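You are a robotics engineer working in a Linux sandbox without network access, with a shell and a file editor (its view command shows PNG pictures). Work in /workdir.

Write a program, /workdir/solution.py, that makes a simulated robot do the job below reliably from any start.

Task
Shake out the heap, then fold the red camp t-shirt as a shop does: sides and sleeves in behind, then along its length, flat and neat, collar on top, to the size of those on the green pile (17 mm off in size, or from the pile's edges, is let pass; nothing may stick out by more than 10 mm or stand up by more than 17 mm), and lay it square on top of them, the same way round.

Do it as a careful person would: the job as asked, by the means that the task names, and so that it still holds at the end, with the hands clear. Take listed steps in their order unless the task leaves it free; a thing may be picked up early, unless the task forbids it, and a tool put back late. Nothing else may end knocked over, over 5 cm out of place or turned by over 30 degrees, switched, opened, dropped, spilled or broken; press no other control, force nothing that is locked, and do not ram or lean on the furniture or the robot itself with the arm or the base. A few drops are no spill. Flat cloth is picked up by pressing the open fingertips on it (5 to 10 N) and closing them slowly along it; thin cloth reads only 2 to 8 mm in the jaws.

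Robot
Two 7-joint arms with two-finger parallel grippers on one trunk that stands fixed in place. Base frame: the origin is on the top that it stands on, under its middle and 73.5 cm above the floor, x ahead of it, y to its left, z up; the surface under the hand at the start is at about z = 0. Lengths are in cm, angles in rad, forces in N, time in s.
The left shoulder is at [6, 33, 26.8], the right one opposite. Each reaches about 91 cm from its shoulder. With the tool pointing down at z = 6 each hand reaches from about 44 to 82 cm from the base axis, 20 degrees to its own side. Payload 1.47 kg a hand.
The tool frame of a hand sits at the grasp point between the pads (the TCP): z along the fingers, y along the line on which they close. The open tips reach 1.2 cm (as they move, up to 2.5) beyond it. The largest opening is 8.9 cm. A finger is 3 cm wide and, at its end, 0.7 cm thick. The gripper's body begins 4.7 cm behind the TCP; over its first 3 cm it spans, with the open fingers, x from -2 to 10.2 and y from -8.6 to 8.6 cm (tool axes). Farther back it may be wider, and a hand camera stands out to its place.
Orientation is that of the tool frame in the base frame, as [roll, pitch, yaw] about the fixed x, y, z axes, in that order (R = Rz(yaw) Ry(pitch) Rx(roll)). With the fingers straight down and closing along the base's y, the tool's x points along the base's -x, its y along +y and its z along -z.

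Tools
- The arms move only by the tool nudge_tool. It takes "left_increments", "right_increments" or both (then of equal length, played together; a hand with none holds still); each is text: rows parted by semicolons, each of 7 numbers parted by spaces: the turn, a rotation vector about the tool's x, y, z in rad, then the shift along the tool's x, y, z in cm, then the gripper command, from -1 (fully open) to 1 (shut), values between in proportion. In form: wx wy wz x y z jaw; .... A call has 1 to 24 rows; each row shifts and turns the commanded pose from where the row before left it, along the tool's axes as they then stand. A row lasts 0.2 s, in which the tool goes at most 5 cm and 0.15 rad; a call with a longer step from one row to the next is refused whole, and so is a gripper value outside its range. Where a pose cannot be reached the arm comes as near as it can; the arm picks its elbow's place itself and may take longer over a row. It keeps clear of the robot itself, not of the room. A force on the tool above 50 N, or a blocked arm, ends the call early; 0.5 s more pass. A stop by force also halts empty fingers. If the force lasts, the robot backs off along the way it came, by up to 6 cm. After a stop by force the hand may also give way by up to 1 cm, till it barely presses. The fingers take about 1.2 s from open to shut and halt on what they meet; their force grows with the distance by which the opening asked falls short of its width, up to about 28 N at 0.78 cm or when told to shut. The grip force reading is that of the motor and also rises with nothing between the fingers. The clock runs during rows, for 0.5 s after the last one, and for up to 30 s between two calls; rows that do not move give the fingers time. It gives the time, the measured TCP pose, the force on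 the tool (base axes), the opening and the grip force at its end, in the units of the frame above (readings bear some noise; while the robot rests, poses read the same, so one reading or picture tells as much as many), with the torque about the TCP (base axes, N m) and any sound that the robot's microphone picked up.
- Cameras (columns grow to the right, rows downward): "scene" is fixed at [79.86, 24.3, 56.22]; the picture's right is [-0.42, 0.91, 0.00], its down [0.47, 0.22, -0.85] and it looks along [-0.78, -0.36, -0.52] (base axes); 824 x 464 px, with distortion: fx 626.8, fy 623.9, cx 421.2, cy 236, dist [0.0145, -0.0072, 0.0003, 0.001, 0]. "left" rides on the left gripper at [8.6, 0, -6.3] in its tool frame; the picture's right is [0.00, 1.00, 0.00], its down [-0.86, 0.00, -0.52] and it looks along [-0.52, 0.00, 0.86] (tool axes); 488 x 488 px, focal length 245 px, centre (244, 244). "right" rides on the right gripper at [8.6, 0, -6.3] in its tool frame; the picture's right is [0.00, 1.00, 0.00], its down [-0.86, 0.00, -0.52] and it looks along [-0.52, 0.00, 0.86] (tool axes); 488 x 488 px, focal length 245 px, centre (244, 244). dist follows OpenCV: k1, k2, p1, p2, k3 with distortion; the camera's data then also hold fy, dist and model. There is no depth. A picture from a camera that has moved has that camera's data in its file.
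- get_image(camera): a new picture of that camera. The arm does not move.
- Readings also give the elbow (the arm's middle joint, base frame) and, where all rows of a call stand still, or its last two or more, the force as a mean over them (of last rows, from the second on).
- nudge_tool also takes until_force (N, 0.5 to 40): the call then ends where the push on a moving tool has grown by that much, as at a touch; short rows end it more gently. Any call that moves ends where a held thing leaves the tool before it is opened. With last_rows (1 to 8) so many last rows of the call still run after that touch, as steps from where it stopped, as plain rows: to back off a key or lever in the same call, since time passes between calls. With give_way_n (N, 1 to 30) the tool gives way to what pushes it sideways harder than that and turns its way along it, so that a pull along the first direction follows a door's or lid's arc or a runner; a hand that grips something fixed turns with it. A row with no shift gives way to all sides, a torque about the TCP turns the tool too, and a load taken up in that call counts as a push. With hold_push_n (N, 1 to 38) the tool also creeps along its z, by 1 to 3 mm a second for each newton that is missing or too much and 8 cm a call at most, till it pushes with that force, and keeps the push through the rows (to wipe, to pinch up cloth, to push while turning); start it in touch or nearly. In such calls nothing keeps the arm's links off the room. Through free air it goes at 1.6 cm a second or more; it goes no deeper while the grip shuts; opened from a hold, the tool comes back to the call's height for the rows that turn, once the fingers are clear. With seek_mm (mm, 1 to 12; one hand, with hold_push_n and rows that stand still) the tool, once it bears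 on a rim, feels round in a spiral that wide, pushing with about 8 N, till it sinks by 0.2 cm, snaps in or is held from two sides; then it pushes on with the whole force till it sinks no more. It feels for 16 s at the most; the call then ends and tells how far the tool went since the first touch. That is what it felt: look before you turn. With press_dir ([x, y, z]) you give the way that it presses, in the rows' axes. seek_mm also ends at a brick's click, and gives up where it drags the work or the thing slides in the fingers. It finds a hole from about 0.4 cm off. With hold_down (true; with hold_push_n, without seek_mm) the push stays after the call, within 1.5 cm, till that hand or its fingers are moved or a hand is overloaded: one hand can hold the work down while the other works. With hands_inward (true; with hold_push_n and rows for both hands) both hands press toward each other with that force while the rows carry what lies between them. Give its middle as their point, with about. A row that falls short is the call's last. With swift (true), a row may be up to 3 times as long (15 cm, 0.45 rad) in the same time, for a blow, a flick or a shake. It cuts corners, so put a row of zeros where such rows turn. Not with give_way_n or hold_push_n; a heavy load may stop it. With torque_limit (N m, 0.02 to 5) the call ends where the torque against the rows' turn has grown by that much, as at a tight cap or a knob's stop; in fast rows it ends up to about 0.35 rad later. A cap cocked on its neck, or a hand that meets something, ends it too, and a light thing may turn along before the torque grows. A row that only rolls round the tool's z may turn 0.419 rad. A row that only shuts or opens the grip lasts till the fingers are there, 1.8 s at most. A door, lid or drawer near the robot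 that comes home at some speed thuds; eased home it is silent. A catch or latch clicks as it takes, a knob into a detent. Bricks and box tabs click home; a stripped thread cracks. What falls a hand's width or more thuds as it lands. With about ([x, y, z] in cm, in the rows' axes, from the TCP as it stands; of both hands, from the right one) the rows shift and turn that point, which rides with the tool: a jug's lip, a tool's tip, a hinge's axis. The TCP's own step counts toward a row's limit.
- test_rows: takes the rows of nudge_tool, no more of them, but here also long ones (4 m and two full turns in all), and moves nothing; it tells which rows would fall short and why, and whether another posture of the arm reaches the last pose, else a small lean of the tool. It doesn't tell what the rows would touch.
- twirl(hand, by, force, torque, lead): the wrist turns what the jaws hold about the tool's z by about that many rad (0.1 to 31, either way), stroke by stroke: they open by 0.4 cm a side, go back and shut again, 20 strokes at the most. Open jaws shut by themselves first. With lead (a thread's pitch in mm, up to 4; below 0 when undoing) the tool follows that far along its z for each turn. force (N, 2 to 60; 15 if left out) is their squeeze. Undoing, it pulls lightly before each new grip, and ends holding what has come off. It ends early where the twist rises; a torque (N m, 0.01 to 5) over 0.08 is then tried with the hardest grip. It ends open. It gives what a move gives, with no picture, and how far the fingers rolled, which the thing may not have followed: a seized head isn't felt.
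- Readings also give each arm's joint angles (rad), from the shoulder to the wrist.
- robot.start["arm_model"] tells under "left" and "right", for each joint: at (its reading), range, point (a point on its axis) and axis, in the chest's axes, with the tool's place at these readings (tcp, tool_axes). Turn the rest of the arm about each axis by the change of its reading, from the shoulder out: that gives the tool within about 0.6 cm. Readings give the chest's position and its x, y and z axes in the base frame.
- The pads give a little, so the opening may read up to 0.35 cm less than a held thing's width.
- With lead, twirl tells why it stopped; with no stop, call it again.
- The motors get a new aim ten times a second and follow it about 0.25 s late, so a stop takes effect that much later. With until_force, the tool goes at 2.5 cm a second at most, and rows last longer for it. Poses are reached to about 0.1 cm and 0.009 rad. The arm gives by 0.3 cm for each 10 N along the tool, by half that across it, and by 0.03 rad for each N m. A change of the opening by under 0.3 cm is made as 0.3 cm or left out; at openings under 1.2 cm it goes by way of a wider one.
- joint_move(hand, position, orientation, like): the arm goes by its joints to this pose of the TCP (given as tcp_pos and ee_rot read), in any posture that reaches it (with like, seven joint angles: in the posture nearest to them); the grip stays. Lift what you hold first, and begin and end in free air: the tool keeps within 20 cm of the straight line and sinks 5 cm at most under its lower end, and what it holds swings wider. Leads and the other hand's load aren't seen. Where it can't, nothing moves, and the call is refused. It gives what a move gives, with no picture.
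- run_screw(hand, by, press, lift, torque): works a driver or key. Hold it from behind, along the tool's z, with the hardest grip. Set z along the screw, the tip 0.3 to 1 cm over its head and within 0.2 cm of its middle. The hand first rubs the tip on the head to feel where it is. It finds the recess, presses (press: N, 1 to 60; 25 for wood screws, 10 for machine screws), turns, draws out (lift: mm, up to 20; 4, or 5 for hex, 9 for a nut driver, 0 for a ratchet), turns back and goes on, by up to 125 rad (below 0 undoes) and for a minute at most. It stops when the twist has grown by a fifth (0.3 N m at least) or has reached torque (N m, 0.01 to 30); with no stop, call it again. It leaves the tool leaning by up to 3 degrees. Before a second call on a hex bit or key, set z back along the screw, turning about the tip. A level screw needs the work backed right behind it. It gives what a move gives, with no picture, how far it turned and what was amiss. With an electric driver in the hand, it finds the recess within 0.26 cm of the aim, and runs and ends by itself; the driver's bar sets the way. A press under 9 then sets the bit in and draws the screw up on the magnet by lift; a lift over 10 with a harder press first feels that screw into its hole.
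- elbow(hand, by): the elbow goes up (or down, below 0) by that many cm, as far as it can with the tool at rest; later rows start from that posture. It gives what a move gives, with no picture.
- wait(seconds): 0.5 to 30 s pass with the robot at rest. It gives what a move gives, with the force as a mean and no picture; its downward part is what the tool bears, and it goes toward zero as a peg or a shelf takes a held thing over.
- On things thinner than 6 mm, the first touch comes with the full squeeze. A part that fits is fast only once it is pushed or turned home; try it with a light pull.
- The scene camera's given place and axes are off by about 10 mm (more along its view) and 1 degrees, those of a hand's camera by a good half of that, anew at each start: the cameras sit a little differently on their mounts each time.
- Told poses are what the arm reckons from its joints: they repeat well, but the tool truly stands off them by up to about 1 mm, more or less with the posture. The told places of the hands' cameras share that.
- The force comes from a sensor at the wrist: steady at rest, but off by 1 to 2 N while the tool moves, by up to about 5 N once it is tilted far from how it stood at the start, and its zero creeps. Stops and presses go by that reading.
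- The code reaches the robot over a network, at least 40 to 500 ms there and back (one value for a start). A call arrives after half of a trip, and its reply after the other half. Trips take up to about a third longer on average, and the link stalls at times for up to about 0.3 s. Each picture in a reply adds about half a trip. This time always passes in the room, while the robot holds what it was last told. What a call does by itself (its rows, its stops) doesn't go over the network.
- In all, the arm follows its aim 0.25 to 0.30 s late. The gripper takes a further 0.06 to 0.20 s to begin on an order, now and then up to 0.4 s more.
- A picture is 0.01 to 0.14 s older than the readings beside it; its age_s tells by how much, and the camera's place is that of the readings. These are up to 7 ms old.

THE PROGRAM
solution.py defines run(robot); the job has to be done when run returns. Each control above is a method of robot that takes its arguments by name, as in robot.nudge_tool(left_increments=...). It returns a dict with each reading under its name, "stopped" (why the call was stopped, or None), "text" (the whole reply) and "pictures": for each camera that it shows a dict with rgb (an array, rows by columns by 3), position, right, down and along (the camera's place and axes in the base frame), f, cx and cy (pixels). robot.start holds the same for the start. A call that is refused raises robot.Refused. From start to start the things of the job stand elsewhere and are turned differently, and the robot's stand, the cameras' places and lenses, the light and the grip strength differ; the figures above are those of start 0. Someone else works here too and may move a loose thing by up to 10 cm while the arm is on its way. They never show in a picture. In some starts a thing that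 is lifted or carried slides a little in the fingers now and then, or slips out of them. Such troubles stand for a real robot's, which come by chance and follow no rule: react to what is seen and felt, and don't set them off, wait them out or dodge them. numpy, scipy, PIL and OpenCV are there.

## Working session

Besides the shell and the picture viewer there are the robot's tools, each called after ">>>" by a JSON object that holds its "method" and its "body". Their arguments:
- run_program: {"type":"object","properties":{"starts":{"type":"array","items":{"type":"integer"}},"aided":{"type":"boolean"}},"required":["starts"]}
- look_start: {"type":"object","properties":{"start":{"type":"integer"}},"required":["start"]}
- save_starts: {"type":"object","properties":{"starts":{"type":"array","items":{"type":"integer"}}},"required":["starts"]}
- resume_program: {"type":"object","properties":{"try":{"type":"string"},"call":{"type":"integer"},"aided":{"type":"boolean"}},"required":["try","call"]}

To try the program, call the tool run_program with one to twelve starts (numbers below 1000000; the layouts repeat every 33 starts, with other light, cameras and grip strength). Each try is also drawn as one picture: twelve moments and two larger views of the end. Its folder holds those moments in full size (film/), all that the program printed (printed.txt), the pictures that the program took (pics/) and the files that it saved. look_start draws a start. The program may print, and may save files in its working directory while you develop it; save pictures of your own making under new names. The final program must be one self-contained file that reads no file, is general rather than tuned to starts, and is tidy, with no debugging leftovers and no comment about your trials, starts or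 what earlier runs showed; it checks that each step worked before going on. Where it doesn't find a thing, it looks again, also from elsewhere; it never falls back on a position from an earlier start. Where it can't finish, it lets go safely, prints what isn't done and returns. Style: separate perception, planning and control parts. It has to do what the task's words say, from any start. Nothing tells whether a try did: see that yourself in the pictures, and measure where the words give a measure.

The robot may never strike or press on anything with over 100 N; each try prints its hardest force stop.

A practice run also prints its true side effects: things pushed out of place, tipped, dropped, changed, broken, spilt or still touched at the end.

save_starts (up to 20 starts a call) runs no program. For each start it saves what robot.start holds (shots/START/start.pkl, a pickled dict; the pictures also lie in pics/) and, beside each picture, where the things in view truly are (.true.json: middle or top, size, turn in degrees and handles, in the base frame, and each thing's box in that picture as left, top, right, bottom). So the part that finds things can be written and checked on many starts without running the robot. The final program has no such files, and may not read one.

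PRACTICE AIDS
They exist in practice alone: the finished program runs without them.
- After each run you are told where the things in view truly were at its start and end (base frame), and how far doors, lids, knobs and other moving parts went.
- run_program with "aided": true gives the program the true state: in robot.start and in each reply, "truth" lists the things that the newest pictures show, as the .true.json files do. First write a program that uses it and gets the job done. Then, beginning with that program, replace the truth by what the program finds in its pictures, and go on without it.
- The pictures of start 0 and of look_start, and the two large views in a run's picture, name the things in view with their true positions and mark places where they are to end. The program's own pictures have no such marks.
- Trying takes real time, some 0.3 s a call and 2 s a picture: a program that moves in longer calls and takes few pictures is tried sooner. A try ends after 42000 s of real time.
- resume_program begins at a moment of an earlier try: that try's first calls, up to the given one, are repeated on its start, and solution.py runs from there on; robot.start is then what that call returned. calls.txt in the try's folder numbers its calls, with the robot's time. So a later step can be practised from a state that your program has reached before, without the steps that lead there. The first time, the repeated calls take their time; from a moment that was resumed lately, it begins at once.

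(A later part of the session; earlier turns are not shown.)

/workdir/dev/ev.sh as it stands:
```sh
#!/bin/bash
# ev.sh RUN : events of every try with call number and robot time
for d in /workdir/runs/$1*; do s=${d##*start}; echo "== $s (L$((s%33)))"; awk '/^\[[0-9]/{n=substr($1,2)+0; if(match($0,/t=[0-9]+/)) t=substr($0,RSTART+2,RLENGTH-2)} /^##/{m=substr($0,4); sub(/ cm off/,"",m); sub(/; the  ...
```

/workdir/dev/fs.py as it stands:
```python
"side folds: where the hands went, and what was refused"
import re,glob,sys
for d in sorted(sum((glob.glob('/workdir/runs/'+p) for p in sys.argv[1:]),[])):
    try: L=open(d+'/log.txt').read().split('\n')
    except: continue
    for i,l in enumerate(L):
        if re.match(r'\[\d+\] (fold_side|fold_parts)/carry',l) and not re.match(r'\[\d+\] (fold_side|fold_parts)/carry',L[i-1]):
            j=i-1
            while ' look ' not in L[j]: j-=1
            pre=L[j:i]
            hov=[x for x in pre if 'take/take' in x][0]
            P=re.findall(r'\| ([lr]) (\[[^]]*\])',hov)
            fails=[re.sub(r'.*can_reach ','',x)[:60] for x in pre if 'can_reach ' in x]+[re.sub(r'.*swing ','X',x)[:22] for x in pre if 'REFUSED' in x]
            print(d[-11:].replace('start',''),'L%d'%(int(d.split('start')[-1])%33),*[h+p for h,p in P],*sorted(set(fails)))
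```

```bash
cd /workdir; dev/ev.sh 038 | cut -c1-420; python3 dev/held.py '038*'
```

```text
== 101 (L2)
laid out: 1.00 sleeves 0.50, length 1.037; laid out: 1.00 sleeves 0.56, length 1.002; the first side: 0.7; the width: 0.3; an edge: 0.2; the size: 1.1; an edge: 0.4; the size: 0.6; the place: 0.7; The red shirt lies folded on the green pile.; 
== 103 (L4)
!! #141 t292 the shirt lies on its back
laid out: 1.00 sleeves 0.60, length 1.042; laid out: 1.00 sleeves 0.64, length 1.023; the first side: 0.5; the width: 0.4; an edge: 0.4; the size: 2.3; an edge: 1.5; the size: 2.1; the place: 1.6; The red shirt lies folded on the green pile.; 
== 111 (L12)
!! #43 t90 the arms do not reach
laid out: 1.00 sleeves 0.57, length 1.030; laid out: 1.00 sleeves 0.67, length 1.021; the first side: 0.8; the width: 0.5; an edge: 0.5; the size: 2.8; an edge: 1.1; the size: 4.0; the place: 2.9; The red shirt lies folded on the green pile.; 
== 113 (L14)
laid out: 1.00 sleeves 0.83, length 1.020; laid out: 1.00 sleeves 0.95, length 1.006; the first side: 0.4; the width: 0.5; an edge: 0.5; the size: 0.1; an edge: 0.5; the size: 0.4; the place: 0.6; The red shirt lies folded on the green pile.; 
== 114 (L15)
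!! #155 t316 a finger has met something hard
laid out: 1.00 sleeves 0.40, length 1.031; laid out: 0.99 sleeves 0.62, length 1.002; the first side: 0.8; the width: 0.4; an edge: 0.9; the size: 2.7; an edge: 0.5; the size: 2.3; the place: 1.5; The red shirt lies folded on the green pile.; 
== 116 (L17)
laid out: 1.00 sleeves 0.41, length 1.031; laid out: 1.00 sleeves 0.72, length 0.981; the first side: 1.0; the width: 1.7; an edge: 0.7; the size: 2.3; an edge: 0.7; the size: 2.2; the place: 1.4; The red shirt lies folded on the green pile.; 
== 117 (L18)
laid out: 1.00 sleeves 0.60, length 1.018; laid out: 1.00 sleeves 0.73, length 1.025; the first side: 0.4; the width: 1.4; an edge: 1.3; the size: 1.3; an edge: 0.8; the size: 2.5; the place: 1.6; The red shirt lies folded on the green pile.; 
== 119 (L20)
laid out: 1.00 sleeves 0.63, length 1.048; laid out: 1.00 sleeves 0.75, length 1.027; the first side: 0.4; the width: 0.2; an edge: 0.3; the size: 1.5; an edge: 0.4; the size: 1.4; the place: 1.2; The red shirt lies folded on the green pile.; 
== 120 (L21)
laid out: 1.00 sleeves 0.49, length 1.047; laid out: 1.00 sleeves 0.54, length 1.013; the first side: 0.6; the width: 0.1; an edge: 0.2; the size: 0.5; an edge: 0.3; the size: 0.5; the place: 0.9; The red shirt lies folded on the green pile.; 
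== 124 (L25)
laid out: 1.00 sleeves 0.58, length 1.027; laid out: 1.00 sleeves 0.75, length 1.027; the first side: 0.9; the width: 0.6; an edge: 0.8; the size: 3.3; an edge: 0.6; the size: 3.3; the place: 1.9; The red shirt lies folded on the green pile.; 
== 129 (L30)
laid out: 1.00 sleeves 0.46, length 1.037; laid out: 1.00 sleeves 0.62, length 1.014; the first side: 1.2; the width: 0.1; an edge: 0.4; the size: 1.1; an edge: 0.8; the size: 0.6; the place: 0.7; The red shirt lies folded on the green pile.; 
== 130 (L31)
laid out: 0.99 sleeves 0.79, length 1.037; laid out: 0.99 sleeves 0.96, length 1.014; the first side: 1.3; the width: 0.3; an edge: 0.5; the size: 0.7; an edge: 0.8; the size: 1.5; the place: 2.5; The red shirt lies folded on the green pile.; 
38_101 t:-7 t:S5 (H5,S5)=0.64#60 t:s4 (h5,s4)=0.65#87 (S4,s4)=0.72#105 (h4,H3)=0.89#128
38_103 t:H6 t:S5 (Hs4,S5)=0.42#64 t:h2 (s5,h2)=0.67#92 t:S4 (s4,S4)=0.69#118 (H3,h4)=0.89#141 !es_on_its_back
      t:H4 t:SN4 (H4,SN4)=0.60#184 t:s5 (h3,s5)=0.69#211 (S4,s5)=0.70#228 (h3,H4)=0.89#251
38_111 t:H6 t:-6 !s_do_not_reach
      t:H3 t:S4 (H7,S4)=0.68#88 t:s4 (h3,s4)=0.68#116 (S3,s6)=0.70#133 (h3,H3)=0.85#154
38_113 t:-7 t:S6 (Hs6,S6)=0.39#61 t:h3 (-4,h3)=0.50#88 t:H5 (S4,H5)=0.67#115 (S4,s4)=0.74#132 (h4,H3)=0.94#155
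38_114 t:-6 t:s5 (h4,s5)=0.47#61 t:H4 (-4,H4)=0.54#88 t:hs4 (-6,hs4)=0.47#113 t:H5 (S4,H5)=0.38#140 t:hs4 !something_hard
      t:-4 t:Hh7 (N4,Hh7)=0.50#200 t:s4 (hS5,s4)=0.36#227 t:H4 (-5,H4)=0.71#254 t:S4 (H4,S4)=0.65#279 t:s4 (h4,s4)=0.70#304 (S3,s7)=0.67#321 (h3,H4)=0.93#344
38_116 t:-7 t:-6 (h3,-6)=0.46#60 t:S4 (H4,S4)=0.64#87 t:s4 (S4,s4)=0.80#112 (h4,H4)=0.94#135
38_117 t:H5 t:-5 (H4,-5)=0.52#60 t:s4 (h4,s4)=0.66#87 (S4,s7)=0.70#104 (h4,H3)=0.79#127
38_119 t:H8 t:-6 (H4,-6)=0.51#61 t:hs4 (H4,hs4)=0.53#90 t:-4 (H4,-4)=0.49#117 t:hs3 (s4,hs3)=0.65#147 t:S5 (H4,S5)=0.53#172 t:s4 (hS4,s4)=0.67#200 (S4,s8)=0.71#218 (h4,H4)=0.95#241
38_120 t:-7 t:S5 (H4,S5)=0.63#59 t:s4 (h4,s4)=0.69#90 (S4,s7)=0.72#109 (h4,H4)=0.92#132
38_124 t:H7 t:S6 (H5,S6)=0.36#63 t:h5 (s3,h5)=0.68#93 t:S3 (H4,S3)=0.62#118 t:s3 (h6,s3)=0.70#146 (S4,s5)=0.70#164 (h5,H5)=0.81#187
38_129 t:H6 t:S7 (H4,S7)=0.57#62 t:hs4 (h3,hs4)=0.64#92 (S4,s6)=0.70#110 (h4,H3)=0.94#133
38_130 t:H6 t:SN6 (H4,SN6)=0.47#61 t:s4 (h4,s4)=0.72#88 (S4,s3)=0.73#106 (h3,H4)=0.98#128
```

```bash
cd /workdir/dev; python3 side.py '038*' 2>&1 | cut -c1-200; python3 geo.py '038*'; python3 fs.py '038*' | cut -c1-220
```

```text
38_101 r  0.4  0.7  0.4  0.3  0.2  0.3  0.4 | other [0.1 0.2] w1.013 ['g0.2', 'g0.39'] hem l [-14.1   3.9] corner moved 11.5 z 0.8
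38_101 l  0.2  0.6  0.4  0.2  0.3 -0.0 -0.1 | other [0.2 0. ] w1.013 ['g0.27', 'g0.27'] hem r [14.2  2.1] corner moved 12.4 z 1.4
38_103 r  0.3  0.3 -0.1 -0.2 -0.5 -0.9 -1.3 | other [0.  0.1] w1.009 ['g0.28', 'g0.36'] hem l [-13.9   3.8] corner moved 11.6 z 1.6
38_103 l  0.4  0.3 -0.1 -0.4 -0.5 -0.7 -1.1 | other [0.1 0. ] w1.009 ['g0.24', 'g0.36'] hem l [14.   2.9] corner moved 10.6 z 1.5
38_111 r -1.4 -0.9 -0.9 -0.8 -0.8 -1.0 -0.7 | other [-0.8 -0.2] w0.996 ['g0.42', 'g0.57'] hem l [-13.7   3.3] corner moved 13.1 z 0.7
38_111 l  0.3  0.4  0.1 -0.2 -0.8 -1.1 -1.7 | other [-0.1 -0.7] w0.996 ['g0.3', 'g0.23'] hem r [14.8  2.9] corner moved 11.9 z 2.1
38_113 r -0.6 -0.6 -0.4 -0.4 -0.4 -0.3 -0.2 | other [0.1 0.2] w1.020 ['g0.28', 'g0.28'] hem l [-13.9   2.7] corner moved 13.3 z 1.6
38_113 l  0.2  0.5  0.5  0.2  0.3  0.4  0.5 | other [-0.2 -0.1] w1.020 ['g0.19', 'g0.25'] hem r [14.1  3.4] corner moved 9.4 z 0.2
38_114 r -1.4 -0.9 -0.6 -0.3 -0.5 -0.2 -0.1 | other [0.  0.3] w0.996 ['g0.27', 'g0.27'] hem l [-14.1   3.6] corner moved 13.4 z 1.3
38_114 l -1.6 -0.6 -0.3  0.2  0.3  0.3  0.1 | other [-0.3 -0.1] w0.996 ['g0.24', 'g0.27'] hem r [13.3  2.4] corner moved 9.2 z 1.5
38_116 r -1.8 -1.0 -0.2 -0.1 -0.7 -0.3 -0.5 | other [-0.   0.2] w0.987 ['g0.25', 'g0.35'] hem l [-14.3   2.9] corner moved 14.5 z 1.6
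38_116 l  0.5  0.9  1.3  1.3  1.2  1.0  0.6 | other [-0.4 -0.2] w0.987 ['g0.25', 'g0.25'] hem r [13.9  3.2] corner moved 8.5 z 0.6
38_117 r -0.3 -0.0 -0.1 -0.2 -0.5 -0.6 -1.2 | other [ 0.2 -0. ] w0.999 ['g0.25', 'g0.33'] hem l [-14.2   2.9] corner moved 12.1 z 0.7
38_117 l -1.5 -1.4 -1.5 -1.9 -2.4 -2.9 -9.7 | other [ 0.  -0.6] w0.999 ['g0.28', 'g0.4'] hem r [14.1  3.2] corner moved 14.1 z 1.3
38_119 r -0.8 -0.2  0.1  0.3  0.2  0.5  0.7 | other [0.3 0.2] w1.000 ['g0.32', 'g0.43'] hem l [-13.8   3.3] corner moved 12.1 z 0.9
38_119 l  0.7  0.6  0.5  0.3 -0.2 -0.3 -0.6 | other [-0.2 -0. ] w1.000 ['g0.23', 'g0.23'] hem r [14.   2.8] corner moved 11.2 z 1.0
38_120 r  0.1  0.4  0.6  0.4  0.1  0.1 -0.0 | other [0.3 0.2] w1.013 ['g0.24', 'g0.36'] hem l [-14.    3.4] corner moved 11.7 z 1.4
38_120 l  0.1  0.2 -0.2 -0.4 -0.4 -0.0  0.1 | other [ 0.  -0.1] w1.013 ['g0.32', 'g0.24'] hem r [14.1  2.8] corner moved 11.5 z 0.6
38_124 r -1.5 -0.7 -0.6 -0.6 -0.7 -1.0 -1.1 | other [-0. -0.] w1.016 ['g0.19', 'g0.27'] hem l [-14.6   3.2] corner moved 13.2 z 1.1
38_124 l  0.9  0.5  0.3 -0.1 -0.5 -1.0 -2.1 | other [-0.  -0.5] w1.016 ['g0.42', 'g0.23'] hem r [14.3  3.1] corner moved 9.5 z 1.3
38_129 r -2.0 -1.8 -1.4 -0.9 -0.8 -0.7 -0.5 | other [-0.8 -0.1] w1.022 ['g0.29', 'g0.43'] hem l [-14.4   8.9] corner moved 14.5 z 1.1
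38_129 l -0.6 -0.1  0.1  0.1 -0.0 -0.1 -0.3 | other [-0.2 -0. ] w1.022 ['g0.29', 'g0.32'] hem r [15.   2.8] corner moved 13.1 z 1.6
38_130 r -0.9 -0.2  1.2  2.0 11.2 10.2  6.5 | other [0.  0.1] w1.021 ['g0.52'] hem r [-13.9   3.1] corner moved 14.7 z 1.5
38_130 r -1.1 -0.3  0.9  1.3  0.9  0.6  0.0 | other [-0.  -0.1] w1.021 ['g0.24'] hem r [-17.4  32.1] corner moved 0.1 z 1.7
38_130 l -0.8 -0.6 -0.4 -0.2 -0.3 -0.4 -0.4 | other [-0.4 -0.3] w1.021 ['g0.28', 'g0.24'] hem r [14.6  5.3] corner moved 12.7 z 1.4
038_start101
    strip#175 z3.7 L40.4 w[19.  19.2 18.6 18.8] neck[ 0.7 20.1]
    packet#219 z3.9 19.3x22.0
038_start103
    packet#347 z4.1 20.9x22.0
    packet#365 z8.7 20.8x22.3 off[-0.2  0.1] -3deg edges R-1.5 L1.3 collar-0.5 fold-0.1
    packet#417 z8.4 20.7x22.5 off[-0.   0.1] -2deg edges R-1.3 L1.4 collar-0.5 fold-0.1
038_start113
    strip#201 z2.7 L42.2 w[19.  19.1 19.1 19.5] neck[-0.8 21.1]
    packet#222 z3.4 19.1x23.7
    packet#242 z10.0 19.1x22.2 off[0.  0.3] -1deg edges R-0.5 L0.2 collar0.1 fold0.2
    packet#300 z8.1 19.4x22.6 off[0.1 0.3] -1deg edges R-0.4 L0.5 collar0.1 fold0.4
038_start114
    strip#390 z3.9 L42.0 w[16.7 18.5 19.  19.4] neck[ 0.6 20.7]
    packet#411 z4.2 21.7x23.5
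    packet#429 z9.1 21.7x22.1 off[-0.6  1. ] -1deg edges R-2.5 L1.0 collar0.5 fold0.8
    packet#483 z8.2 21.4x22.7 off[-0.6  0.8] -1deg edges R-2.2 L0.9 collar0.0 fold1.0
038_start116
    strip#184 z4.4 L41.4 w[18.4 20.4 19.8 20. ] neck[-0.8 20.7]
    packet#205 z3.5 21.0x23.3
    packet#223 z8.5 20.6x22.5 off[0.  0.2] -3deg edges R-1.7 L1.0 collar-0.0 fold0.3
    packet#275 z8.0 20.5x23.0 off[0.  0.1] -2deg edges R-1.3 L0.7 collar-0.7 fold0.3
038_start117
    packet#209 z5.2 20.0x22.0
    packet#228 z9.9 21.2x22.1 off[-0.1 -0.3] -1deg edges R-1.5 L1.3 collar-0.5 fold-0.5
    packet#282 z8.4 20.9x22.3 off[-0.1 -0.3] -0deg edges R-1.5 L1.2 collar-0.4 fold-0.4
038_start119
    strip#90 z4.6 L46.8 w[11.3 23.  19.7 16.6] neck[-4.1 16.8]
    strip#288 z2.9 L40.6 w[18.4 18.9 18.6 18.7] neck[ 0.1 20.6]
    packet#321 z4.1 19.7x22.0
    packet#340 z9.1 20.6x22.3 off[-0.6  0.4] -2deg edges R-1.8 L0.4 collar-0.2 fold0.2
    packet#392 z7.7 20.6x23.1 off[-0.8  0.4] -1deg edges R-1.9 L0.1 collar-0.4 fold0.6
038_start120
    strip#180 z4.5 L40.5 w[18.5 18.6 18.2 18.6] neck[ 0.4 20.3]
    packet#213 z3.6 18.6x22.7
    packet#232 z9.3 18.9x21.7 off[ 0.2 -0.6] -3deg edges R-0.1 L0.4 collar-0.7 fold-1.2
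    packet#284 z8.1 18.5x22.2 off[ 0.3 -0.8] -2deg edges R0.1 L0.5 collar-1.0 fold-1.2
038_start124
    packet#281 z4.6 22.1x23.5
    packet#301 z9.2 22.3x22.6 off[-0.   0.7] -1deg edges R-2.2 L1.9 collar0.2 fold0.6
    packet#355 z8.2 22.3x23.1 off[-0.1  0.5] -1deg edges R-2.1 L1.8 collar-0.1 fold0.7
038_start129
    strip#180 z3.4 L42.7 w[17.4 18.5 18.8 18.7] neck[-0.3 21. ]
    packet#213 z4.5 19.4x23.2
    packet#231 z8.7 19.6x22.8 off[-0.6  0.3] -1deg edges R-1.7 L0.0 collar-0.4 fold0.4
    packet#283 z8.4 19.6x23.6 off[-0.4  0.4] -2deg edges R-1.2 L0.2 collar-0.7 fold0.9
038_start130
    strip#193 z4.0 L41.5 w[16.6 18.9 18.9 18.2] neck[ 1.3 20.8]
    packet#212 z3.7 19.2x22.3
    packet#231 z9.2 19.8x23.5 off[0.3 0.8] 5deg edges R-0.1 L1.8 collar0.1 fold1.8
    packet#285 z8.3 19.5x23.8 off[0.1 0.7] 5deg edges R-0.3 L1.5 collar-0.2 fold1.8
38_101 L2 l[18.5,-17.3,3.0] r[47.3,-21.3,3.1]
38_101 L2 l[44.1,22.4,3.1] r[16.3,13.6,3.1]
38_103 L4 l[13.1,-2.6,3.0] r[29.7,-27.7,3.1]
38_103 L4 l[33.1,20.7,3.1] r[57.9,5.5,3.0] Xleft [33, 21, 18] it  Xleft [58, 5, 18] it f
38_111 L12 l[22.7,-38.9,3.1] r[50.6,-42.1,3.1]
38_111 L12 l[48.0,-1.3,3.1] r[19.8,-8.2,3.1]
38_113 L14 l[29.0,-28.0,3.1] r[57.5,-34.4,3.1]
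38_113 L14 l[56.1,12.7,3.0] r[28.0,2.5,3.1]
38_114 L15 l[30.1,-34.6,3.1] r[60.0,-37.8,3.1]
38_114 L15 l[50.0,5.2,3.1] r[23.5,-5.3,3.1]
38_116 L17 l[28.9,-24.4,3.2] r[56.4,-33.0,3.2]
38_116 L17 l[57.3,11.5,3.1] r[29.4,6.2,3.1]
38_117 L18 l[18.4,-22.0,3.1] r[47.1,-29.3,3.1]
38_117 L18 l[48.2,14.2,3.2] r[19.1,8.7,3.1]
38_119 L20 l[16.5,-17.5,3.1] r[44.9,-27.7,3.1]
38_119 L20 l[48.4,18.6,3.1] r[18.7,12.7,3.0]
38_120 L21 l[16.0,-17.2,3.1] r[43.8,-25.4,3.1]
38_120 L21 l[42.9,14.2,3.0] r[19.8,13.0,3.0]
38_124 L25 l[23.2,-26.2,3.1] r[52.4,-33.7,3.1]
38_124 L25 l[51.2,11.5,3.1] r[22.3,5.1,3.1]
38_129 L30 l[17.1,-17.7,3.1] r[36.7,-31.4,3.1] Xleft [12, -16, 18] it Xleft [14, -16, 18] it
38_129 L30 l[52.4,11.2,3.1] r[23.0,14.3,3.2]
38_130 L31 l[27.0,47.0,30.5] r[9.0,-13.6,3.1]
38_130 L31 l[27.0,47.0,30.5] r[26.5,-36.8,3.1]
38_130 L31 l[52.2,-4.5,3.2] r[32.8,6.7,3.1] Xleft [52, -5, 18] it 
```

```bash
cd /workdir && ls && wc -l src/* && ls dev && cat src/f_job.py
```

```text
__pycache__
dev
mk.sh
old
pics
runs
shots
solution.py
src
start0
   76 src/a_head.py
  218 src/b_maps.py
  209 src/c_things.py
  118 src/d0_pose.py
   78 src/d1_sites.py
  347 src/d2_moves.py
  201 src/e_control.py
  342 src/f_job.py
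 1589 total
base.py
cap.py
cost.py
db.py
dr.py
e1.py
e2.py
e3.py
e4.py
e5.py
ed.py
ev.sh
f1.py
f2.py
feas.py
fit.py
fl.py
fs.py
g1.py
geo.py
gl.py
gr.py
h0.py
h1.py
held.py
hm.py
hw.py
j1.py
lay.py
layouts.pkl
lg.sh
lib.py
m.png
m2.png
mkl.py
mkres.py
mock.py
mont.py
perc.py
r1.py
reg.py
res.py
s1.py
s2.py
sh.py
show.py
side.py
sites.py
sl.py
spy.py
survey.pkl
sv.py
t1.py
t2.py
tab.py
tf.py
tp.py
tq.py
vis.py
wrap.py
# ---------------------------------------------------------------- the job

ATTEMPTS = 25
PATIENCE, TIME_LIMIT = 2000.0, 2600.0  # s; until then a flaw means folding anew, and a new attempt may begin
OPEN_AREA = 865.0  # the shirt covers at least this when it is draped from two opposite corners
RIM = 0.45  # a folded shirt's rounded edges reach this far beyond what is seen of its top, and its collar three times as far


class Job:
    """The steps of the job. Each begins with a look that checks what the step before has left."""

    def __init__(self, robot):
        self.hands = Hands(robot)
        self.mounts = self.table = self.room = self.airing = self.folding = self.spread = self.view = None
        self.places, self.flaws = {}, {}

    # looking

    def survey(self):
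        pictures = []
        for leg in SURVEY:
            self.hands.travel(leg)
            pictures += [(hand, self.hands.picture(hand)) for hand in HANDS]
        self.mounts = calibrate(pictures)
        views = [View(hand, picture, self.mounts[hand]) for hand, picture in pictures]
        self.table = find_table(views)
        for colour in ("red", "green"):
            found = filter(None, (find_cloth(view, 4.0, colour, grow(self.table, 3)) for view in views))
            best = max(found, key=lambda cloth: (cloth.whole, area(cloth.mask)), default=None)
            self.places[colour] = best.middle() if best else np.array(LOOKOUTS[0], float)

    def look(self, xy, height, turn):
        hand = LEFT if xy[1] > 14 or RIGHT in self.hands.shut() else RIGHT
        self.hands.travel({hand: view_pose(hand, xy, height, SIDE[hand] * math.pi + turn)})
        self.view = View(hand, self.hands.picture(hand), self.mounts[hand])
        return self.view

    def seek(self, colour, z, height, turn=0.0):
        """Finds a shirt from straight above, where it was last or else from other places."""
        for xy in [self.places[colour]] + LOOKOUTS:
            cloth = find_cloth(self.look(xy, height, turn), z, colour, grow(self.table, 6))
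            for _ in range(2):
                if cloth and not (cloth.whole and np.linalg.norm(cloth.middle() - xy) < height / 7):
                    xy = cloth.middle()
                    cloth = find_cloth(self.look(xy, height, turn), z, colour, grow(self.table, 6))
            if cloth:
                self.places[colour] = np.asarray(xy, float)
                return cloth
        raise Lost(f"no {colour} cloth is to be seen on the table")

    def shirt(self, site, z, height=58.0):
        return self.seek("red", z, height, heading(site.ahead))

    def locate_pile(self):
        for turn in (0.0, 0.6, -0.6):
            cloth = self.seek("green", PILE_TOP - 0.6, 50.0, turn)
            if cloth.whole and 280 < area(cloth.mask) < 520 and area(cloth.printed) > 25:
                box = cloth.folded_box(cloth.toward_print())
                pile = Box(box.at(0, -RIM), box.ahead, box.width + 2 * RIM, box.length + 3 * RIM)
                if not self.room or pile.size_error(self.room.pile) < 1.2:
                    self.room = Room(self.table, pile)
                    return
        raise Setback("the top of the green pile is not in full view")

    def flat_shirt(self):
        """The shirt as it lies on its front at the folding site, and how much of its outline is in place."""
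        cloth = self.shirt(self.folding, 0.5)
        hem = self.spread.frame() if self.spread else find_hem(cloth, -self.folding.ahead)
        if cloth.shows_front():
            raise Setback("the shirt lies on its back")
        if not hem:
            raise Setback("the hem does not lie straight")
        self.spread, share = fit_spread(cloth, hem, self.table)
        return cloth, share

    def demand(self, what, error, limit):
        """Asks for neatness. Once time is short a flaw is only noted, so that the shirt still ends folded."""
        if error > limit:
            self.flaws[what] = f"{what} is {error:.1f} cm off"
            if self.hands.time() < PATIENCE:
                raise Setback(self.flaws[what])

    # opening out

    def take(self, moves):
        return self.hands.take(move for move in moves if self.room.admits(move.preview()))

    def release(self, ways, steps):
        self.hands.release([retreats(hand, self.hands.pose(hand), way, steps, self.room) for hand, way in ways.items()])

    def persist(self, step, *arguments):
        """Repeats a step whose pinch has missed, each time deeper into the cloth."""
        for depth in (0.0, 0.5, 1.0):
            try:
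                return step(*arguments, depth)
            except Miss:
                continue
        raise Setback("the fingers do not get hold of the cloth")

    def trail(self, way, depth):
        """Lifts the shirt by its farthest tip in a way, shakes it and trails it, so that the opposite tip lies free."""
        cloth = self.shirt(self.airing, 1.0)
        self.hands.carry(self.take(bundle_lifts(cloth, way, self.airing, self.room, depth)))
        self.places["red"] = self.airing.at(-4, 15)
        if LEFT in self.hands.shut():
            raise Setback("the shirt had to be fetched with the left hand")
        self.hands.shake(12.0)
        self.hands.carry(trail_legs(self.airing, self.hands.pose(RIGHT).yaw), slack=10.0)

    def take_far_tip(self, depth):
        holding = self.hands.pose(RIGHT)
        view = self.look(self.airing.at(10, 15), 50.0, heading(self.airing.ahead))
        cloth = find_cloth(view, 0.6, "red", grow(self.table, 6))
        if not cloth:
            raise Setback("the shirt has not come along")
        corner = cloth.corner(lambda points: np.linalg.norm(points - holding.xy, axis=1))
        self.hands.carry(self.take(tip_lifts(corner, holding, self.airing, depth)))

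    def take_sleeves(self, depth):
        """The draped shirt's farthest tip is a sleeve; of its near corners the other sleeve is the farther from it."""
        cloth = self.shirt(self.airing, 0.6)
        far = cloth.corner(lambda points: self.airing.local(points)[:, 1] + 0.3 * np.abs(self.airing.local(points)[:, 0]))
        ends = [cloth.corner(lambda points: points @ (self.airing.outward(hand) - 0.5 * self.airing.ahead)) for hand in HANDS]
        near = max(ends, key=lambda end: np.linalg.norm(end[0] - far[0]))
        self.hands.carry(self.take(corner_lifts([far, near], self.airing, CORNER_HANG, depth)))

    def take_hem(self, outward, depth):
        cloth = self.shirt(self.airing, 0.6)
        hem = find_hem(cloth, outward)
        if not hem:
            raise Setback("the hem does not lie free")
        self.hands.carry(self.take(hem_lifts(cloth, hem, self.folding, depth)))

    def drape(self, site, widest, hang):
        """Stretches and shakes the shirt that hangs from both hands, and lays it down toward the robot."""
        self.hands.stretch(parted(self.hands.poses(HANDS), widest), 1.8)
        width = self.hands.width()
        self.hands.shake(7.0)
        self.hands.raise_elbows()
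        self.hands.carry(lay_legs(site, self.hands.poses(HANDS), width, hang), step=3.6, slack=6.0)
        self.release({hand: -site.ahead for hand in HANDS}, sweep_off(3.2 if site is self.folding else 2.0))
        self.places["red"], self.spread = site.at(0, hang / 2), None

    def air(self):
        self.drape(self.airing, 47.0, CORNER_HANG)
        return self.shirt(self.airing, 0.6)

    def open_out(self):
        """From any state to one in which the shirt lies on its back with the hem free on the far side.

        Draped from a sleeve and the opposite hem corner, the shirt shows which side is up and where its sleeves are.
        Draped from those it is turned over, with its collar often hiding the print. Other tips bring up the other side.
        """
        ahead = self.airing.ahead
        way = near_left = unit(self.airing.outward(LEFT) - 0.5 * ahead)
        self.persist(self.trail, near_left)
        self.release({RIGHT: self.airing.outward(RIGHT)}, sweep_off(2.0))
        for _ in range(6):
            self.persist(self.trail, way)
            self.persist(self.take_far_tip)
            cloth = self.air()
            if find_hem(cloth, ahead):
                if cloth.shows_front():
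                    return
                way = near_left
            elif cloth.shows_front() or area(cloth.mask) < OPEN_AREA:
                way = ahead
            else:
                self.persist(self.take_sleeves)
                if find_hem(self.air(), ahead):
                    return
                way = near_left
        raise Setback("the shirt does not come open")

    def pull_sleeves(self, depth):
        cloth, _ = self.flat_shirt()
        lift, goals = self.take(sleeve_pulls(cloth, self.spread, self.room, depth))
        self.hands.carry([lift])
        self.hands.stretch(goals, 1.4)
        self.release({hand: self.spread.frame().outward(hand) for hand in HANDS}, sweep_off(3.0))

    def smooth_out(self):
        """Draws the sleeves out and tells whether the shirt is fit to be folded; the folds hide a turned-over cuff."""
        for pulls, enough in enumerate((0.85, 0.5, 0.4)):
            if pulls:
                self.persist(self.pull_sleeves)
            cloth, share = self.flat_shirt()
            cover = sleeve_cover(cloth, self.spread, self.table)
            if share < 0.8 or np.linalg.norm(self.spread.axes[1]) < 0.965 or cover < 0.25:
                break
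            if cover > enough:
                return True
        return False

    def lay_flat(self):
        for outward in (self.airing.ahead, -self.folding.ahead, -self.folding.ahead):
            self.persist(self.take_hem, outward)
            self.drape(self.folding, 28.8, HEM_HANG)
            if self.smooth_out():
                return
        raise Setback("the shirt does not lie flat")

    # folding

    def fold_parts(self, side, parts, depth):
        cloth, half = self.shirt(self.folding, 0.5), self.room.pile.width / 2
        if side == LEFT:
            errors = half_widths(cloth, self.spread.frame(), RIGHT) - half
            self.demand("the first side", max(errors.max(), -0.6 * errors.min()), 1.5)
            half -= np.clip(np.median(errors), -0.8, 0.8)
        self.hands.carry(self.take(side_folds(cloth, self.spread, side, parts, half, self.room, depth)), step=3.5)
        self.release({hand: -self.spread.frame().outward(side) for hand in self.hands.shut()}, sweep_off(2.2))

    def fold_side(self, side):
        """Folds a side in with both hands, or part by part where there is room for one hand only."""
        try:
            self.persist(self.fold_parts, side, ("sleeve", "hem"))
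        except OutOfReach:
            for part in ("hem", "sleeve"):
                self.persist(self.fold_parts, side, (part,))

    def strip(self):
        cloth = self.shirt(self.folding, 0.8)
        return cloth, find_strip(cloth, self.spread.frame().ahead)

    def draw_in(self, depth):
        """Where the shoulders hang over the table's edge, takes them back onto it."""
        cloth, strip = self.strip()
        self.demand("the width", abs(strip.width - self.room.pile.width), 1.9)
        if overhang(strip, self.room) > 1.5:
            self.hands.carry(self.take(strip_pleats(cloth, strip, self.room, depth)), step=2.5)
            self.release({hand: strip.outward(hand) for hand in HANDS}, UNHOOK)

    def fold_length(self, depth):
        cloth, strip = self.strip()
        self.hands.carry(self.take(length_folds(cloth, strip, self.room, depth)), step=3.5)
        self.places["red"] = (self.hands.pose(LEFT).xy + self.hands.pose(RIGHT).xy) / 2 + 8 * strip.ahead
        self.release({hand: -strip.ahead for hand in HANDS}, sweep_off(4.0))

    def packet(self, z, ahead):
        cloth = self.seek("red", z, 40.5 + z)
        if not cloth.shows_front():
            raise Setback("the shirt's front is not on top")
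        packet = cloth.folded_box(ahead)
        self.demand("an edge", cloth.jut(packet), 1.0)
        return cloth, packet

    def stack(self, depth):
        self.locate_pile()
        cloth, packet = self.packet(1.8, self.spread.frame().ahead)
        self.demand("the size", replace(packet, length=packet.length - 0.5).size_error(self.room.pile), 1.8)
        lift = self.take(packet_lifts(cloth, packet, depth))
        held, pile = self.hands.poses(HANDS), self.room.pile
        self.hands.carry(lift, step=3.5)
        legs = self.hands.first_reachable(stackings(packet, held, replace(pile, centre=pile.at(0.25, 0))))
        self.places["red"] = pile.centre
        self.hands.carry(legs[:2], step=3.0)
        self.hands.raise_elbows()
        self.hands.carry(legs[2:], step=2.0)
        self.release({hand: pile.outward(hand) for hand in HANDS}, UNHOOK)

    def check_landing(self):
        if np.linalg.norm(self.seek("red", PILE_TOP + 1.8, PILE_TOP + 42.3).middle() - self.room.pile.centre) > 3.0:
            raise Setback("the shirt has not come to lie on the pile")

    def flatten(self):
        pile = self.room.pile
        places = pat_places(pile)
        for hand in sorted(HANDS, key=lambda hand: abs(np.linalg.norm(pile.centre - SHOULDER[hand]) - 45)):
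            places = [pose.xy for pose in pat_poses(hand, pile, places) if not self.hands.pat(hand, pose)]

    def inspect(self):
        """Checks the stacked shirt against where the pile was, and against what is still to be seen of it."""
        self.flaws, pile = {}, self.room.pile
        cloth, packet = self.packet(PILE_TOP + 1.8, pile.ahead)
        self.demand("the size", packet.size_error(pile), 1.5)
        self.demand("the place", np.abs(pile.local(packet.corners()) - pile.local(pile.corners())).max(), 1.6)
        green = find_cloth(self.view, PILE_TOP, "green", self.table & (distance_map(pile.centre) < 26))
        if green:
            self.demand("the pile's edge", -np.percentile(clearance(packet.mask())[green.mask], 1), 1.7)

    # the whole

    def attempt(self):
        if not self.room:
            self.locate_pile()
        self.airing = self.room.airing_site()
        self.open_out()
        with suppress(Setback):
            self.locate_pile()
        self.folding = self.room.folding_site()
        self.lay_flat()
        for side in (RIGHT, LEFT):
            self.fold_side(side)
        self.persist(self.draw_in)
        self.persist(self.fold_length)
        self.persist(self.stack)
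        self.check_landing()
        with suppress(Setback):
            self.flatten()
        self.inspect()

    def put_down(self):
        """Lays down what the hands still hold and takes them clear."""
        holding = [hand for hand in self.hands.shut() if hand not in self.hands.empty()]
        carrier = next((hand for hand in holding[::-1] if self.hands.pose(hand).tip[2] > 14), None)
        for _ in range(3):
            try:
                others = [hand for hand in self.hands.shut() if hand != carrier]
                if others:
                    self.hands.open(others)
                self.hands.travel({})
                if carrier in self.hands.shut():
                    self.hands.move(put_down_legs(carrier, self.hands.pose(carrier), self.airing), slack=math.inf)
                    self.hands.open([carrier])
                    self.places["red"] = self.airing.at(0, 15)
                return self.hands.travel({})
            except Setback as setback:
                print("While letting go:", setback)


def run(robot):
    job = Job(robot)
    try:
        job.survey()
        for _ in range(ATTEMPTS):
            try:
                job.attempt()
                break
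            except Setback as setback:
                if job.hands.time() > TIME_LIMIT:
                    raise
                print("Starting again:", setback)
                job.put_down()
        else:
            raise Setback("no attempt came to its end")
        flaws = ", ".join(job.flaws.values())
        print(f"Not done neatly: {flaws}." if flaws else "The red shirt lies folded on the green pile.")
    except (Lost, Setback) as trouble:
        print(f"Not done, the shirt is not folded and stacked: {trouble}.")
    finally:
        job.put_down()
```

```bash
cd /workdir && cat src/a_head.py src/d0_pose.py src/d1_sites.py
```

```text
"""Shake out the red t-shirt, fold it as a shop does and lay it on the green pile.

Lengths are in cm and angles in rad, in the robot's base frame. The file has four parts:
perception (pictures to maps and poses), planning (where to grip and which way to go),
control (hand motions) and the job, which ties them together and checks every step.
"""
import math
from contextlib import suppress
from dataclasses import dataclass, replace
from itertools import product
from typing import Callable

import cv2
import numpy as np
from scipy import ndimage
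from scipy.optimize import least_squares
from scipy.spatial.transform import Rotation

LEFT, RIGHT = HANDS = ("left", "right")
SIDE = {LEFT: 1, RIGHT: -1}
SHOULDER = {LEFT: np.array([6.0, 33.0]), RIGHT: np.array([6.0, -33.0])}
rad = math.radians


class Setback(Exception):
    """A step did not go as planned."""


class Lost(Exception):
    """Something that the job needs cannot be found."""


class Miss(Setback):
    """The fingers shut on nothing."""


class OutOfReach(Setback):
    """The arms find no way for a move."""


def unit(v):
    return np.asarray(v, float) / (np.linalg.norm(v) + 1e-9)


def perp(v):
    return np.array([-v[1], v[0]])


def heading(v):
    return math.atan2(v[1], v[0])


def direction(angle):
    return np.array([math.cos(angle), math.sin(angle)])


def near_angle(angle, reference, period):
    return angle + period * round((reference - angle) / period)


def dense(polygon, step=1.0):
    """Evenly spaced points round a polygon."""
    ends = zip(polygon, np.roll(polygon, -1, axis=0))
    return np.vstack([np.linspace(a, b, math.ceil(np.linalg.norm(b - a) / step), endpoint=False) for a, b in ends])


def mirrored(half):
    """The closed, symmetric polygon of which one half is given."""
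    half = np.array(half, float)
    return np.vstack([half, half[::-1] * [-1, 1]])


def other(hand):
    return LEFT if hand == RIGHT else RIGHT


# ---------------------------------------------------------------- planning: hand poses

FINGER = 2.5  # the nearly shut fingertips reach this far beyond the TCP
CLEAR_HEIGHT = 16.0  # free hands travel at least this high
WRIST_REACH = 62.5
NO_LEAN = np.zeros(2)


def leaning(lean):
    return Rotation.from_rotvec([lean[1], -lean[0], 0]).as_matrix()


@dataclass
class Pose:
    """A hand's fingertips, its turn about the vertical, the way its fingers lean, and its opening.

    The camera stands out opposite to the yaw's direction, and the fingers close across it.
    """
    tip: np.ndarray
    yaw: float
    lean: np.ndarray
    gap: float

    @property
    def xy(self):
        return self.tip[:2]

    def axes(self):
        return leaning(self.lean) @ Rotation.from_rotvec([0, 0, self.yaw]).as_matrix() @ np.diag([-1.0, 1.0, -1.0])

    def tcp(self):
        return self.tip - FINGER * self.axes()[:, 2]

    def blend(self, to, share):
        return Pose(*(a + (b - a) * share for a, b in zip(vars(self).values(), vars(to).values())))

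    def rows_to(self, to, step, turn):
        swing = abs(to.yaw - self.yaw) + np.linalg.norm(to.lean - self.lean)
        way = np.linalg.norm(to.tip - self.tip) + FINGER * np.linalg.norm(to.lean - self.lean)
        return math.ceil(max(way / step, swing / turn) - 1e-6)

    def footprint(self):
        return Box(self.xy, direction(self.yaw), self.gap + 1.4, 3.0).corners()

    def shifted(self, xy=(0.0, 0.0), z=0.0, **changes):
        return replace(self, tip=self.tip + [*xy, z], **changes)


def easy_yaw(hand, xy):
    """The yaw in the middle of the wrist's range; the camera then faces away from the shoulder."""
    return heading(np.asarray(xy[:2]) - SHOULDER[hand]) + SIDE[hand] * math.pi


def wrist_turn(hand, pose):
    return SIDE[hand] * (pose.yaw - easy_yaw(hand, pose.xy))


def posture(hand, pose):
    """Joint angles near which the arm holds a pose with its elbow up."""
    return [-SIDE[hand] * heading(pose.xy - SHOULDER[hand]), -0.3, 0.0, 2.1, 0.0, 1.3, float(wrist_turn(hand, pose))]


def camera_yaw(hand, xy, camera):
    """The yaw with which the camera stands out the given way."""
    return near_angle(heading(-camera), easy_yaw(hand, xy), 2 * math.pi)


def wrist_place(hand, tip, lean):
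    """Where the wrist stands, seen from the shoulder."""
    away, tilt = np.asarray(tip[:2]) - SHOULDER[hand], np.linalg.norm(lean)
    bend = lean @ unit(away)
    xy = away - unit(lean) * 27.2 * math.sin(tilt) - unit(away) * 7.6 * math.cos(bend)
    return np.array([*xy, tip[2] + 27.2 * math.cos(tilt) - 7.6 * math.sin(bend) - 26.8])


def reach_lean(hand, tip, wanted):
    """The lean nearest to the wanted one that keeps the wrist within the arm's reach."""
    away = np.asarray(tip[:2]) - SHOULDER[hand]
    out = unit(away)
    for extra in sorted(range(-70, 76), key=abs):
        lean = wanted + out * rad(extra)
        wrist, nearest = wrist_place(hand, tip, lean), 12.5 + 4.0 * np.clip(lean @ out / rad(8), 0, 1)
        if wrist[:2] @ out > 6.0 and nearest < np.linalg.norm(wrist) < WRIST_REACH:
            return lean
    return out * rad(60 if np.linalg.norm(away) > 40 else -30)


def pose_at(hand, xy, z, yaw, gap=0.0, lean=NO_LEAN):
    tip = np.array([xy[0], xy[1], z], float)
    return Pose(tip, yaw, reach_lean(hand, tip, lean), gap)


def moved(hand, pose, xy=(0.0, 0.0), z=0.0, gap=None):
    """A shifted pose that stays within reach."""
    return pose_at(hand, pose.xy + xy, pose.tip[2] + z, pose.yaw, pose.gap if gap is None else gap, pose.lean)


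def view_pose(hand, xy, height, yaw):
    """The pose in which a hand's camera looks down past its fingers, as nearly over a place as the arm allows."""
    away = np.asarray(xy) - SHOULDER[hand]
    pose = Pose(np.zeros(3), yaw, -direction(yaw) * rad(13.5), 4.0)
    for radius in np.arange(max(np.linalg.norm(away), 22.0), 21.0, -1.0):
        pose.tip = [*(SHOULDER[hand] + unit(away) * radius), height] - pose.axes() @ [8.6, 0.0, -6.3 - FINGER]
        if np.linalg.norm(wrist_place(hand, pose.tip, pose.lean)) < WRIST_REACH - 2.5:
            break
    return pose


def parked(hand):
    xy = np.array([27.0, SIDE[hand] * 47.0])
    return pose_at(hand, xy, 28, easy_yaw(hand, xy), 4.0)


LOOKOUTS = [(36, -28), (36, 28), (56, 0), (24, 0), (36, -52), (36, 52)]
SURVEY = [{hand: view_pose(hand, (x, SIDE[hand] * y), z, SIDE[hand] * rad(yaw)) for hand in HANDS}
          for x, y, z, yaw in [(30, 30, 56, 100), (42, 20, 58, 180), (35, 38, 60, 180), (41, 22, 46, 260)]]


# ---------------------------------------------------------------- planning: where to work


class Room:
    """The free part of the table, as maps of the distance to its edges and to what stands on it."""

    def __init__(self, table, pile):
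        self.table, self.pile = table, pile
        self.to_edge = clearance(table)
        self.to_pile = -clearance(replace(pile, width=21.0, length=26.0).mask())
        self.to_shoulder = {hand: distance_map(SHOULDER[hand]) for hand in HANDS}
        self.to_robot = np.minimum(np.minimum(*self.to_shoulder.values()) - 6.0, distance_map([0, 0]) - 4.5)

    def admits(self, legs):
        """Whether the hands stay off the robot's post, and the fingers off the pile's sides."""
        return all(np.linalg.norm(pose.xy) > 11 and (pose.tip[2] > PILE_TOP or sample(self.to_pile, pose.footprint()).min() > 0.3)
                   for leg in legs for pose in leg.values())

    def can_pinch(self, points, hand, margin):
        return ((sample(self.to_edge, points) > 0) & (sample(self.to_pile, points) > 1.5 + margin)
                & (sample(self.to_robot, points) > 7 + margin) & (sample(self.to_shoulder[hand], points) < 80 - margin))

    def first_grips(self, cloth, way, hand):
        """The farthest tips in a way that a hand can pinch, then the cloth's middle; each with the height under it."""
        for margin in (0.0, 3.0, 7.0):
            corner = cloth.corner(lambda points: 0.5 * points @ way - 100 * ~self.can_pinch(points, hand, margin))
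            if self.can_pinch(corner[0][None], hand, margin)[0]:
                yield corner, 0.0
        middle = GRID.reshape(-1, 2)[np.argmax(np.minimum(clearance(cloth.mask), self.to_edge))]
        yield (middle, np.zeros(2)), PILE_TOP * float(sample(self.to_pile, middle[None])[0] < 3)

    def reach_needs(self, hand, points, weight=1.0):
        radius = self.to_shoulder[hand]
        return [(self.to_robot, 8.5, 2 * weight, points), (radius, 20.0, 0.1 * weight, points),
                (-radius, -80.0, weight, points), (-radius, -71.0, 0.1 * weight, points)]

    def airing_site(self):
        """Where the shirt is trailed and draped while it is opened out; its centre lies between the hands."""
        drape = np.vstack([dense(mirrored([[26, -1], [18, 31]]), 4.0), [[0, 15]]])
        needs = [(self.to_edge, 2.0, 0.5, [[25, 0], [-25, 0], [17, 33], [-17, 33]]), (self.to_edge, 2.0, 0.2, [[24, 15], [-26, 15]]),
                 (self.to_edge, 7.0, 0.02, drape), (self.to_pile, 1.0, 0.5, drape), (self.to_pile, 6.0, 0.02, drape),
                 (self.to_pile, 3.0, 0.3, [[24, 15], [17, 32]]), (self.to_robot, 2.0, 1.0, drape)]
        for hand in HANDS:
            needs += self.reach_needs(hand, [[SIDE[hand] * 23, -1], [SIDE[hand] * 14, 32]])
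        return best_site(needs + self.reach_needs(RIGHT, [[24, 0], [24, 15]], 0.5))

    def folding_site(self):
        """Where the shirt is laid flat and folded; its centre is where the hands hold the hem."""
        shirt = OUTLINE[::3] - [0, 2]
        body, top = np.vstack([shirt[shirt[:, 1] < 31], [[0, 14], [0, 26]]]), shirt[shirt[:, 1] >= 31]
        tips, shoulders, corners = mirrored([[26, 29]]), mirrored([[9, 39.5]]), mirrored([[HALF_WIDTH, 1], [HALF_WIDTH, 5]])
        needs = [(self.to_edge, 1.0, 3.0, tips), (self.to_edge, 4.0, 0.1, tips), (self.to_edge, 2.0, 0.04, top),
                 (self.to_pile, 1.5, 2.0, np.vstack([body, tips])), (self.to_pile, 5.0, 0.1, np.vstack([body, tips])),
                 (self.to_pile, 4.5, 3.0, corners), (self.to_pile, 2.0, 1.5, shoulders), (self.to_pile, 1.0, 1.0, top),
                 (self.to_robot, 3.0, 2.0, body), (self.to_robot, 14.0, 0.02, body), (self.to_robot, 15.0, 0.2, [[0, 3]])]
        for hand in HANDS:
            grips = np.array([[14, -1], [0, 5], [-15, 3], [23, 29], [-6, 29], [7, 38]]) * [SIDE[hand], 1]
            cramped = np.array([[15, 3], [23, 28]]) * [SIDE[hand], 1]
            needs += self.reach_needs(hand, grips) + [(self.to_shoulder[hand], 21.0, 0.3, cramped)]
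        return best_site(needs)


def best_site(needs):
    """The frame that best meets the needs: (map, least value, weight, points in the frame)."""
    centres = np.stack(np.meshgrid(np.arange(8.0, 36), np.arange(-40.0, 25), indexing="ij"), -1).reshape(-1, 2)
    best = (math.inf, None)
    for turn in rad(4) * np.arange(-12, 13):
        axes = np.array([perp(direction(turn)), direction(turn)])
        cost = 10 * turn ** 2 + 0.003 * np.abs(centres - [21, -4]).sum(1)
        for field, least, weight, points in needs:
            cell = to_cell(centres[:, None] + np.asarray(points) @ axes).round().astype(int)
            value = field[cell[..., 1].clip(0, MAP_SHAPE[0] - 1), cell[..., 0].clip(0, MAP_SHAPE[1] - 1)]
            cost += weight * np.maximum(least - value, 0).max(1) ** 2
        if cost.min() < best[0]:
            best = (cost.min(), Frame(centres[np.argmin(cost)], axes[1]))
    return best[1]
```

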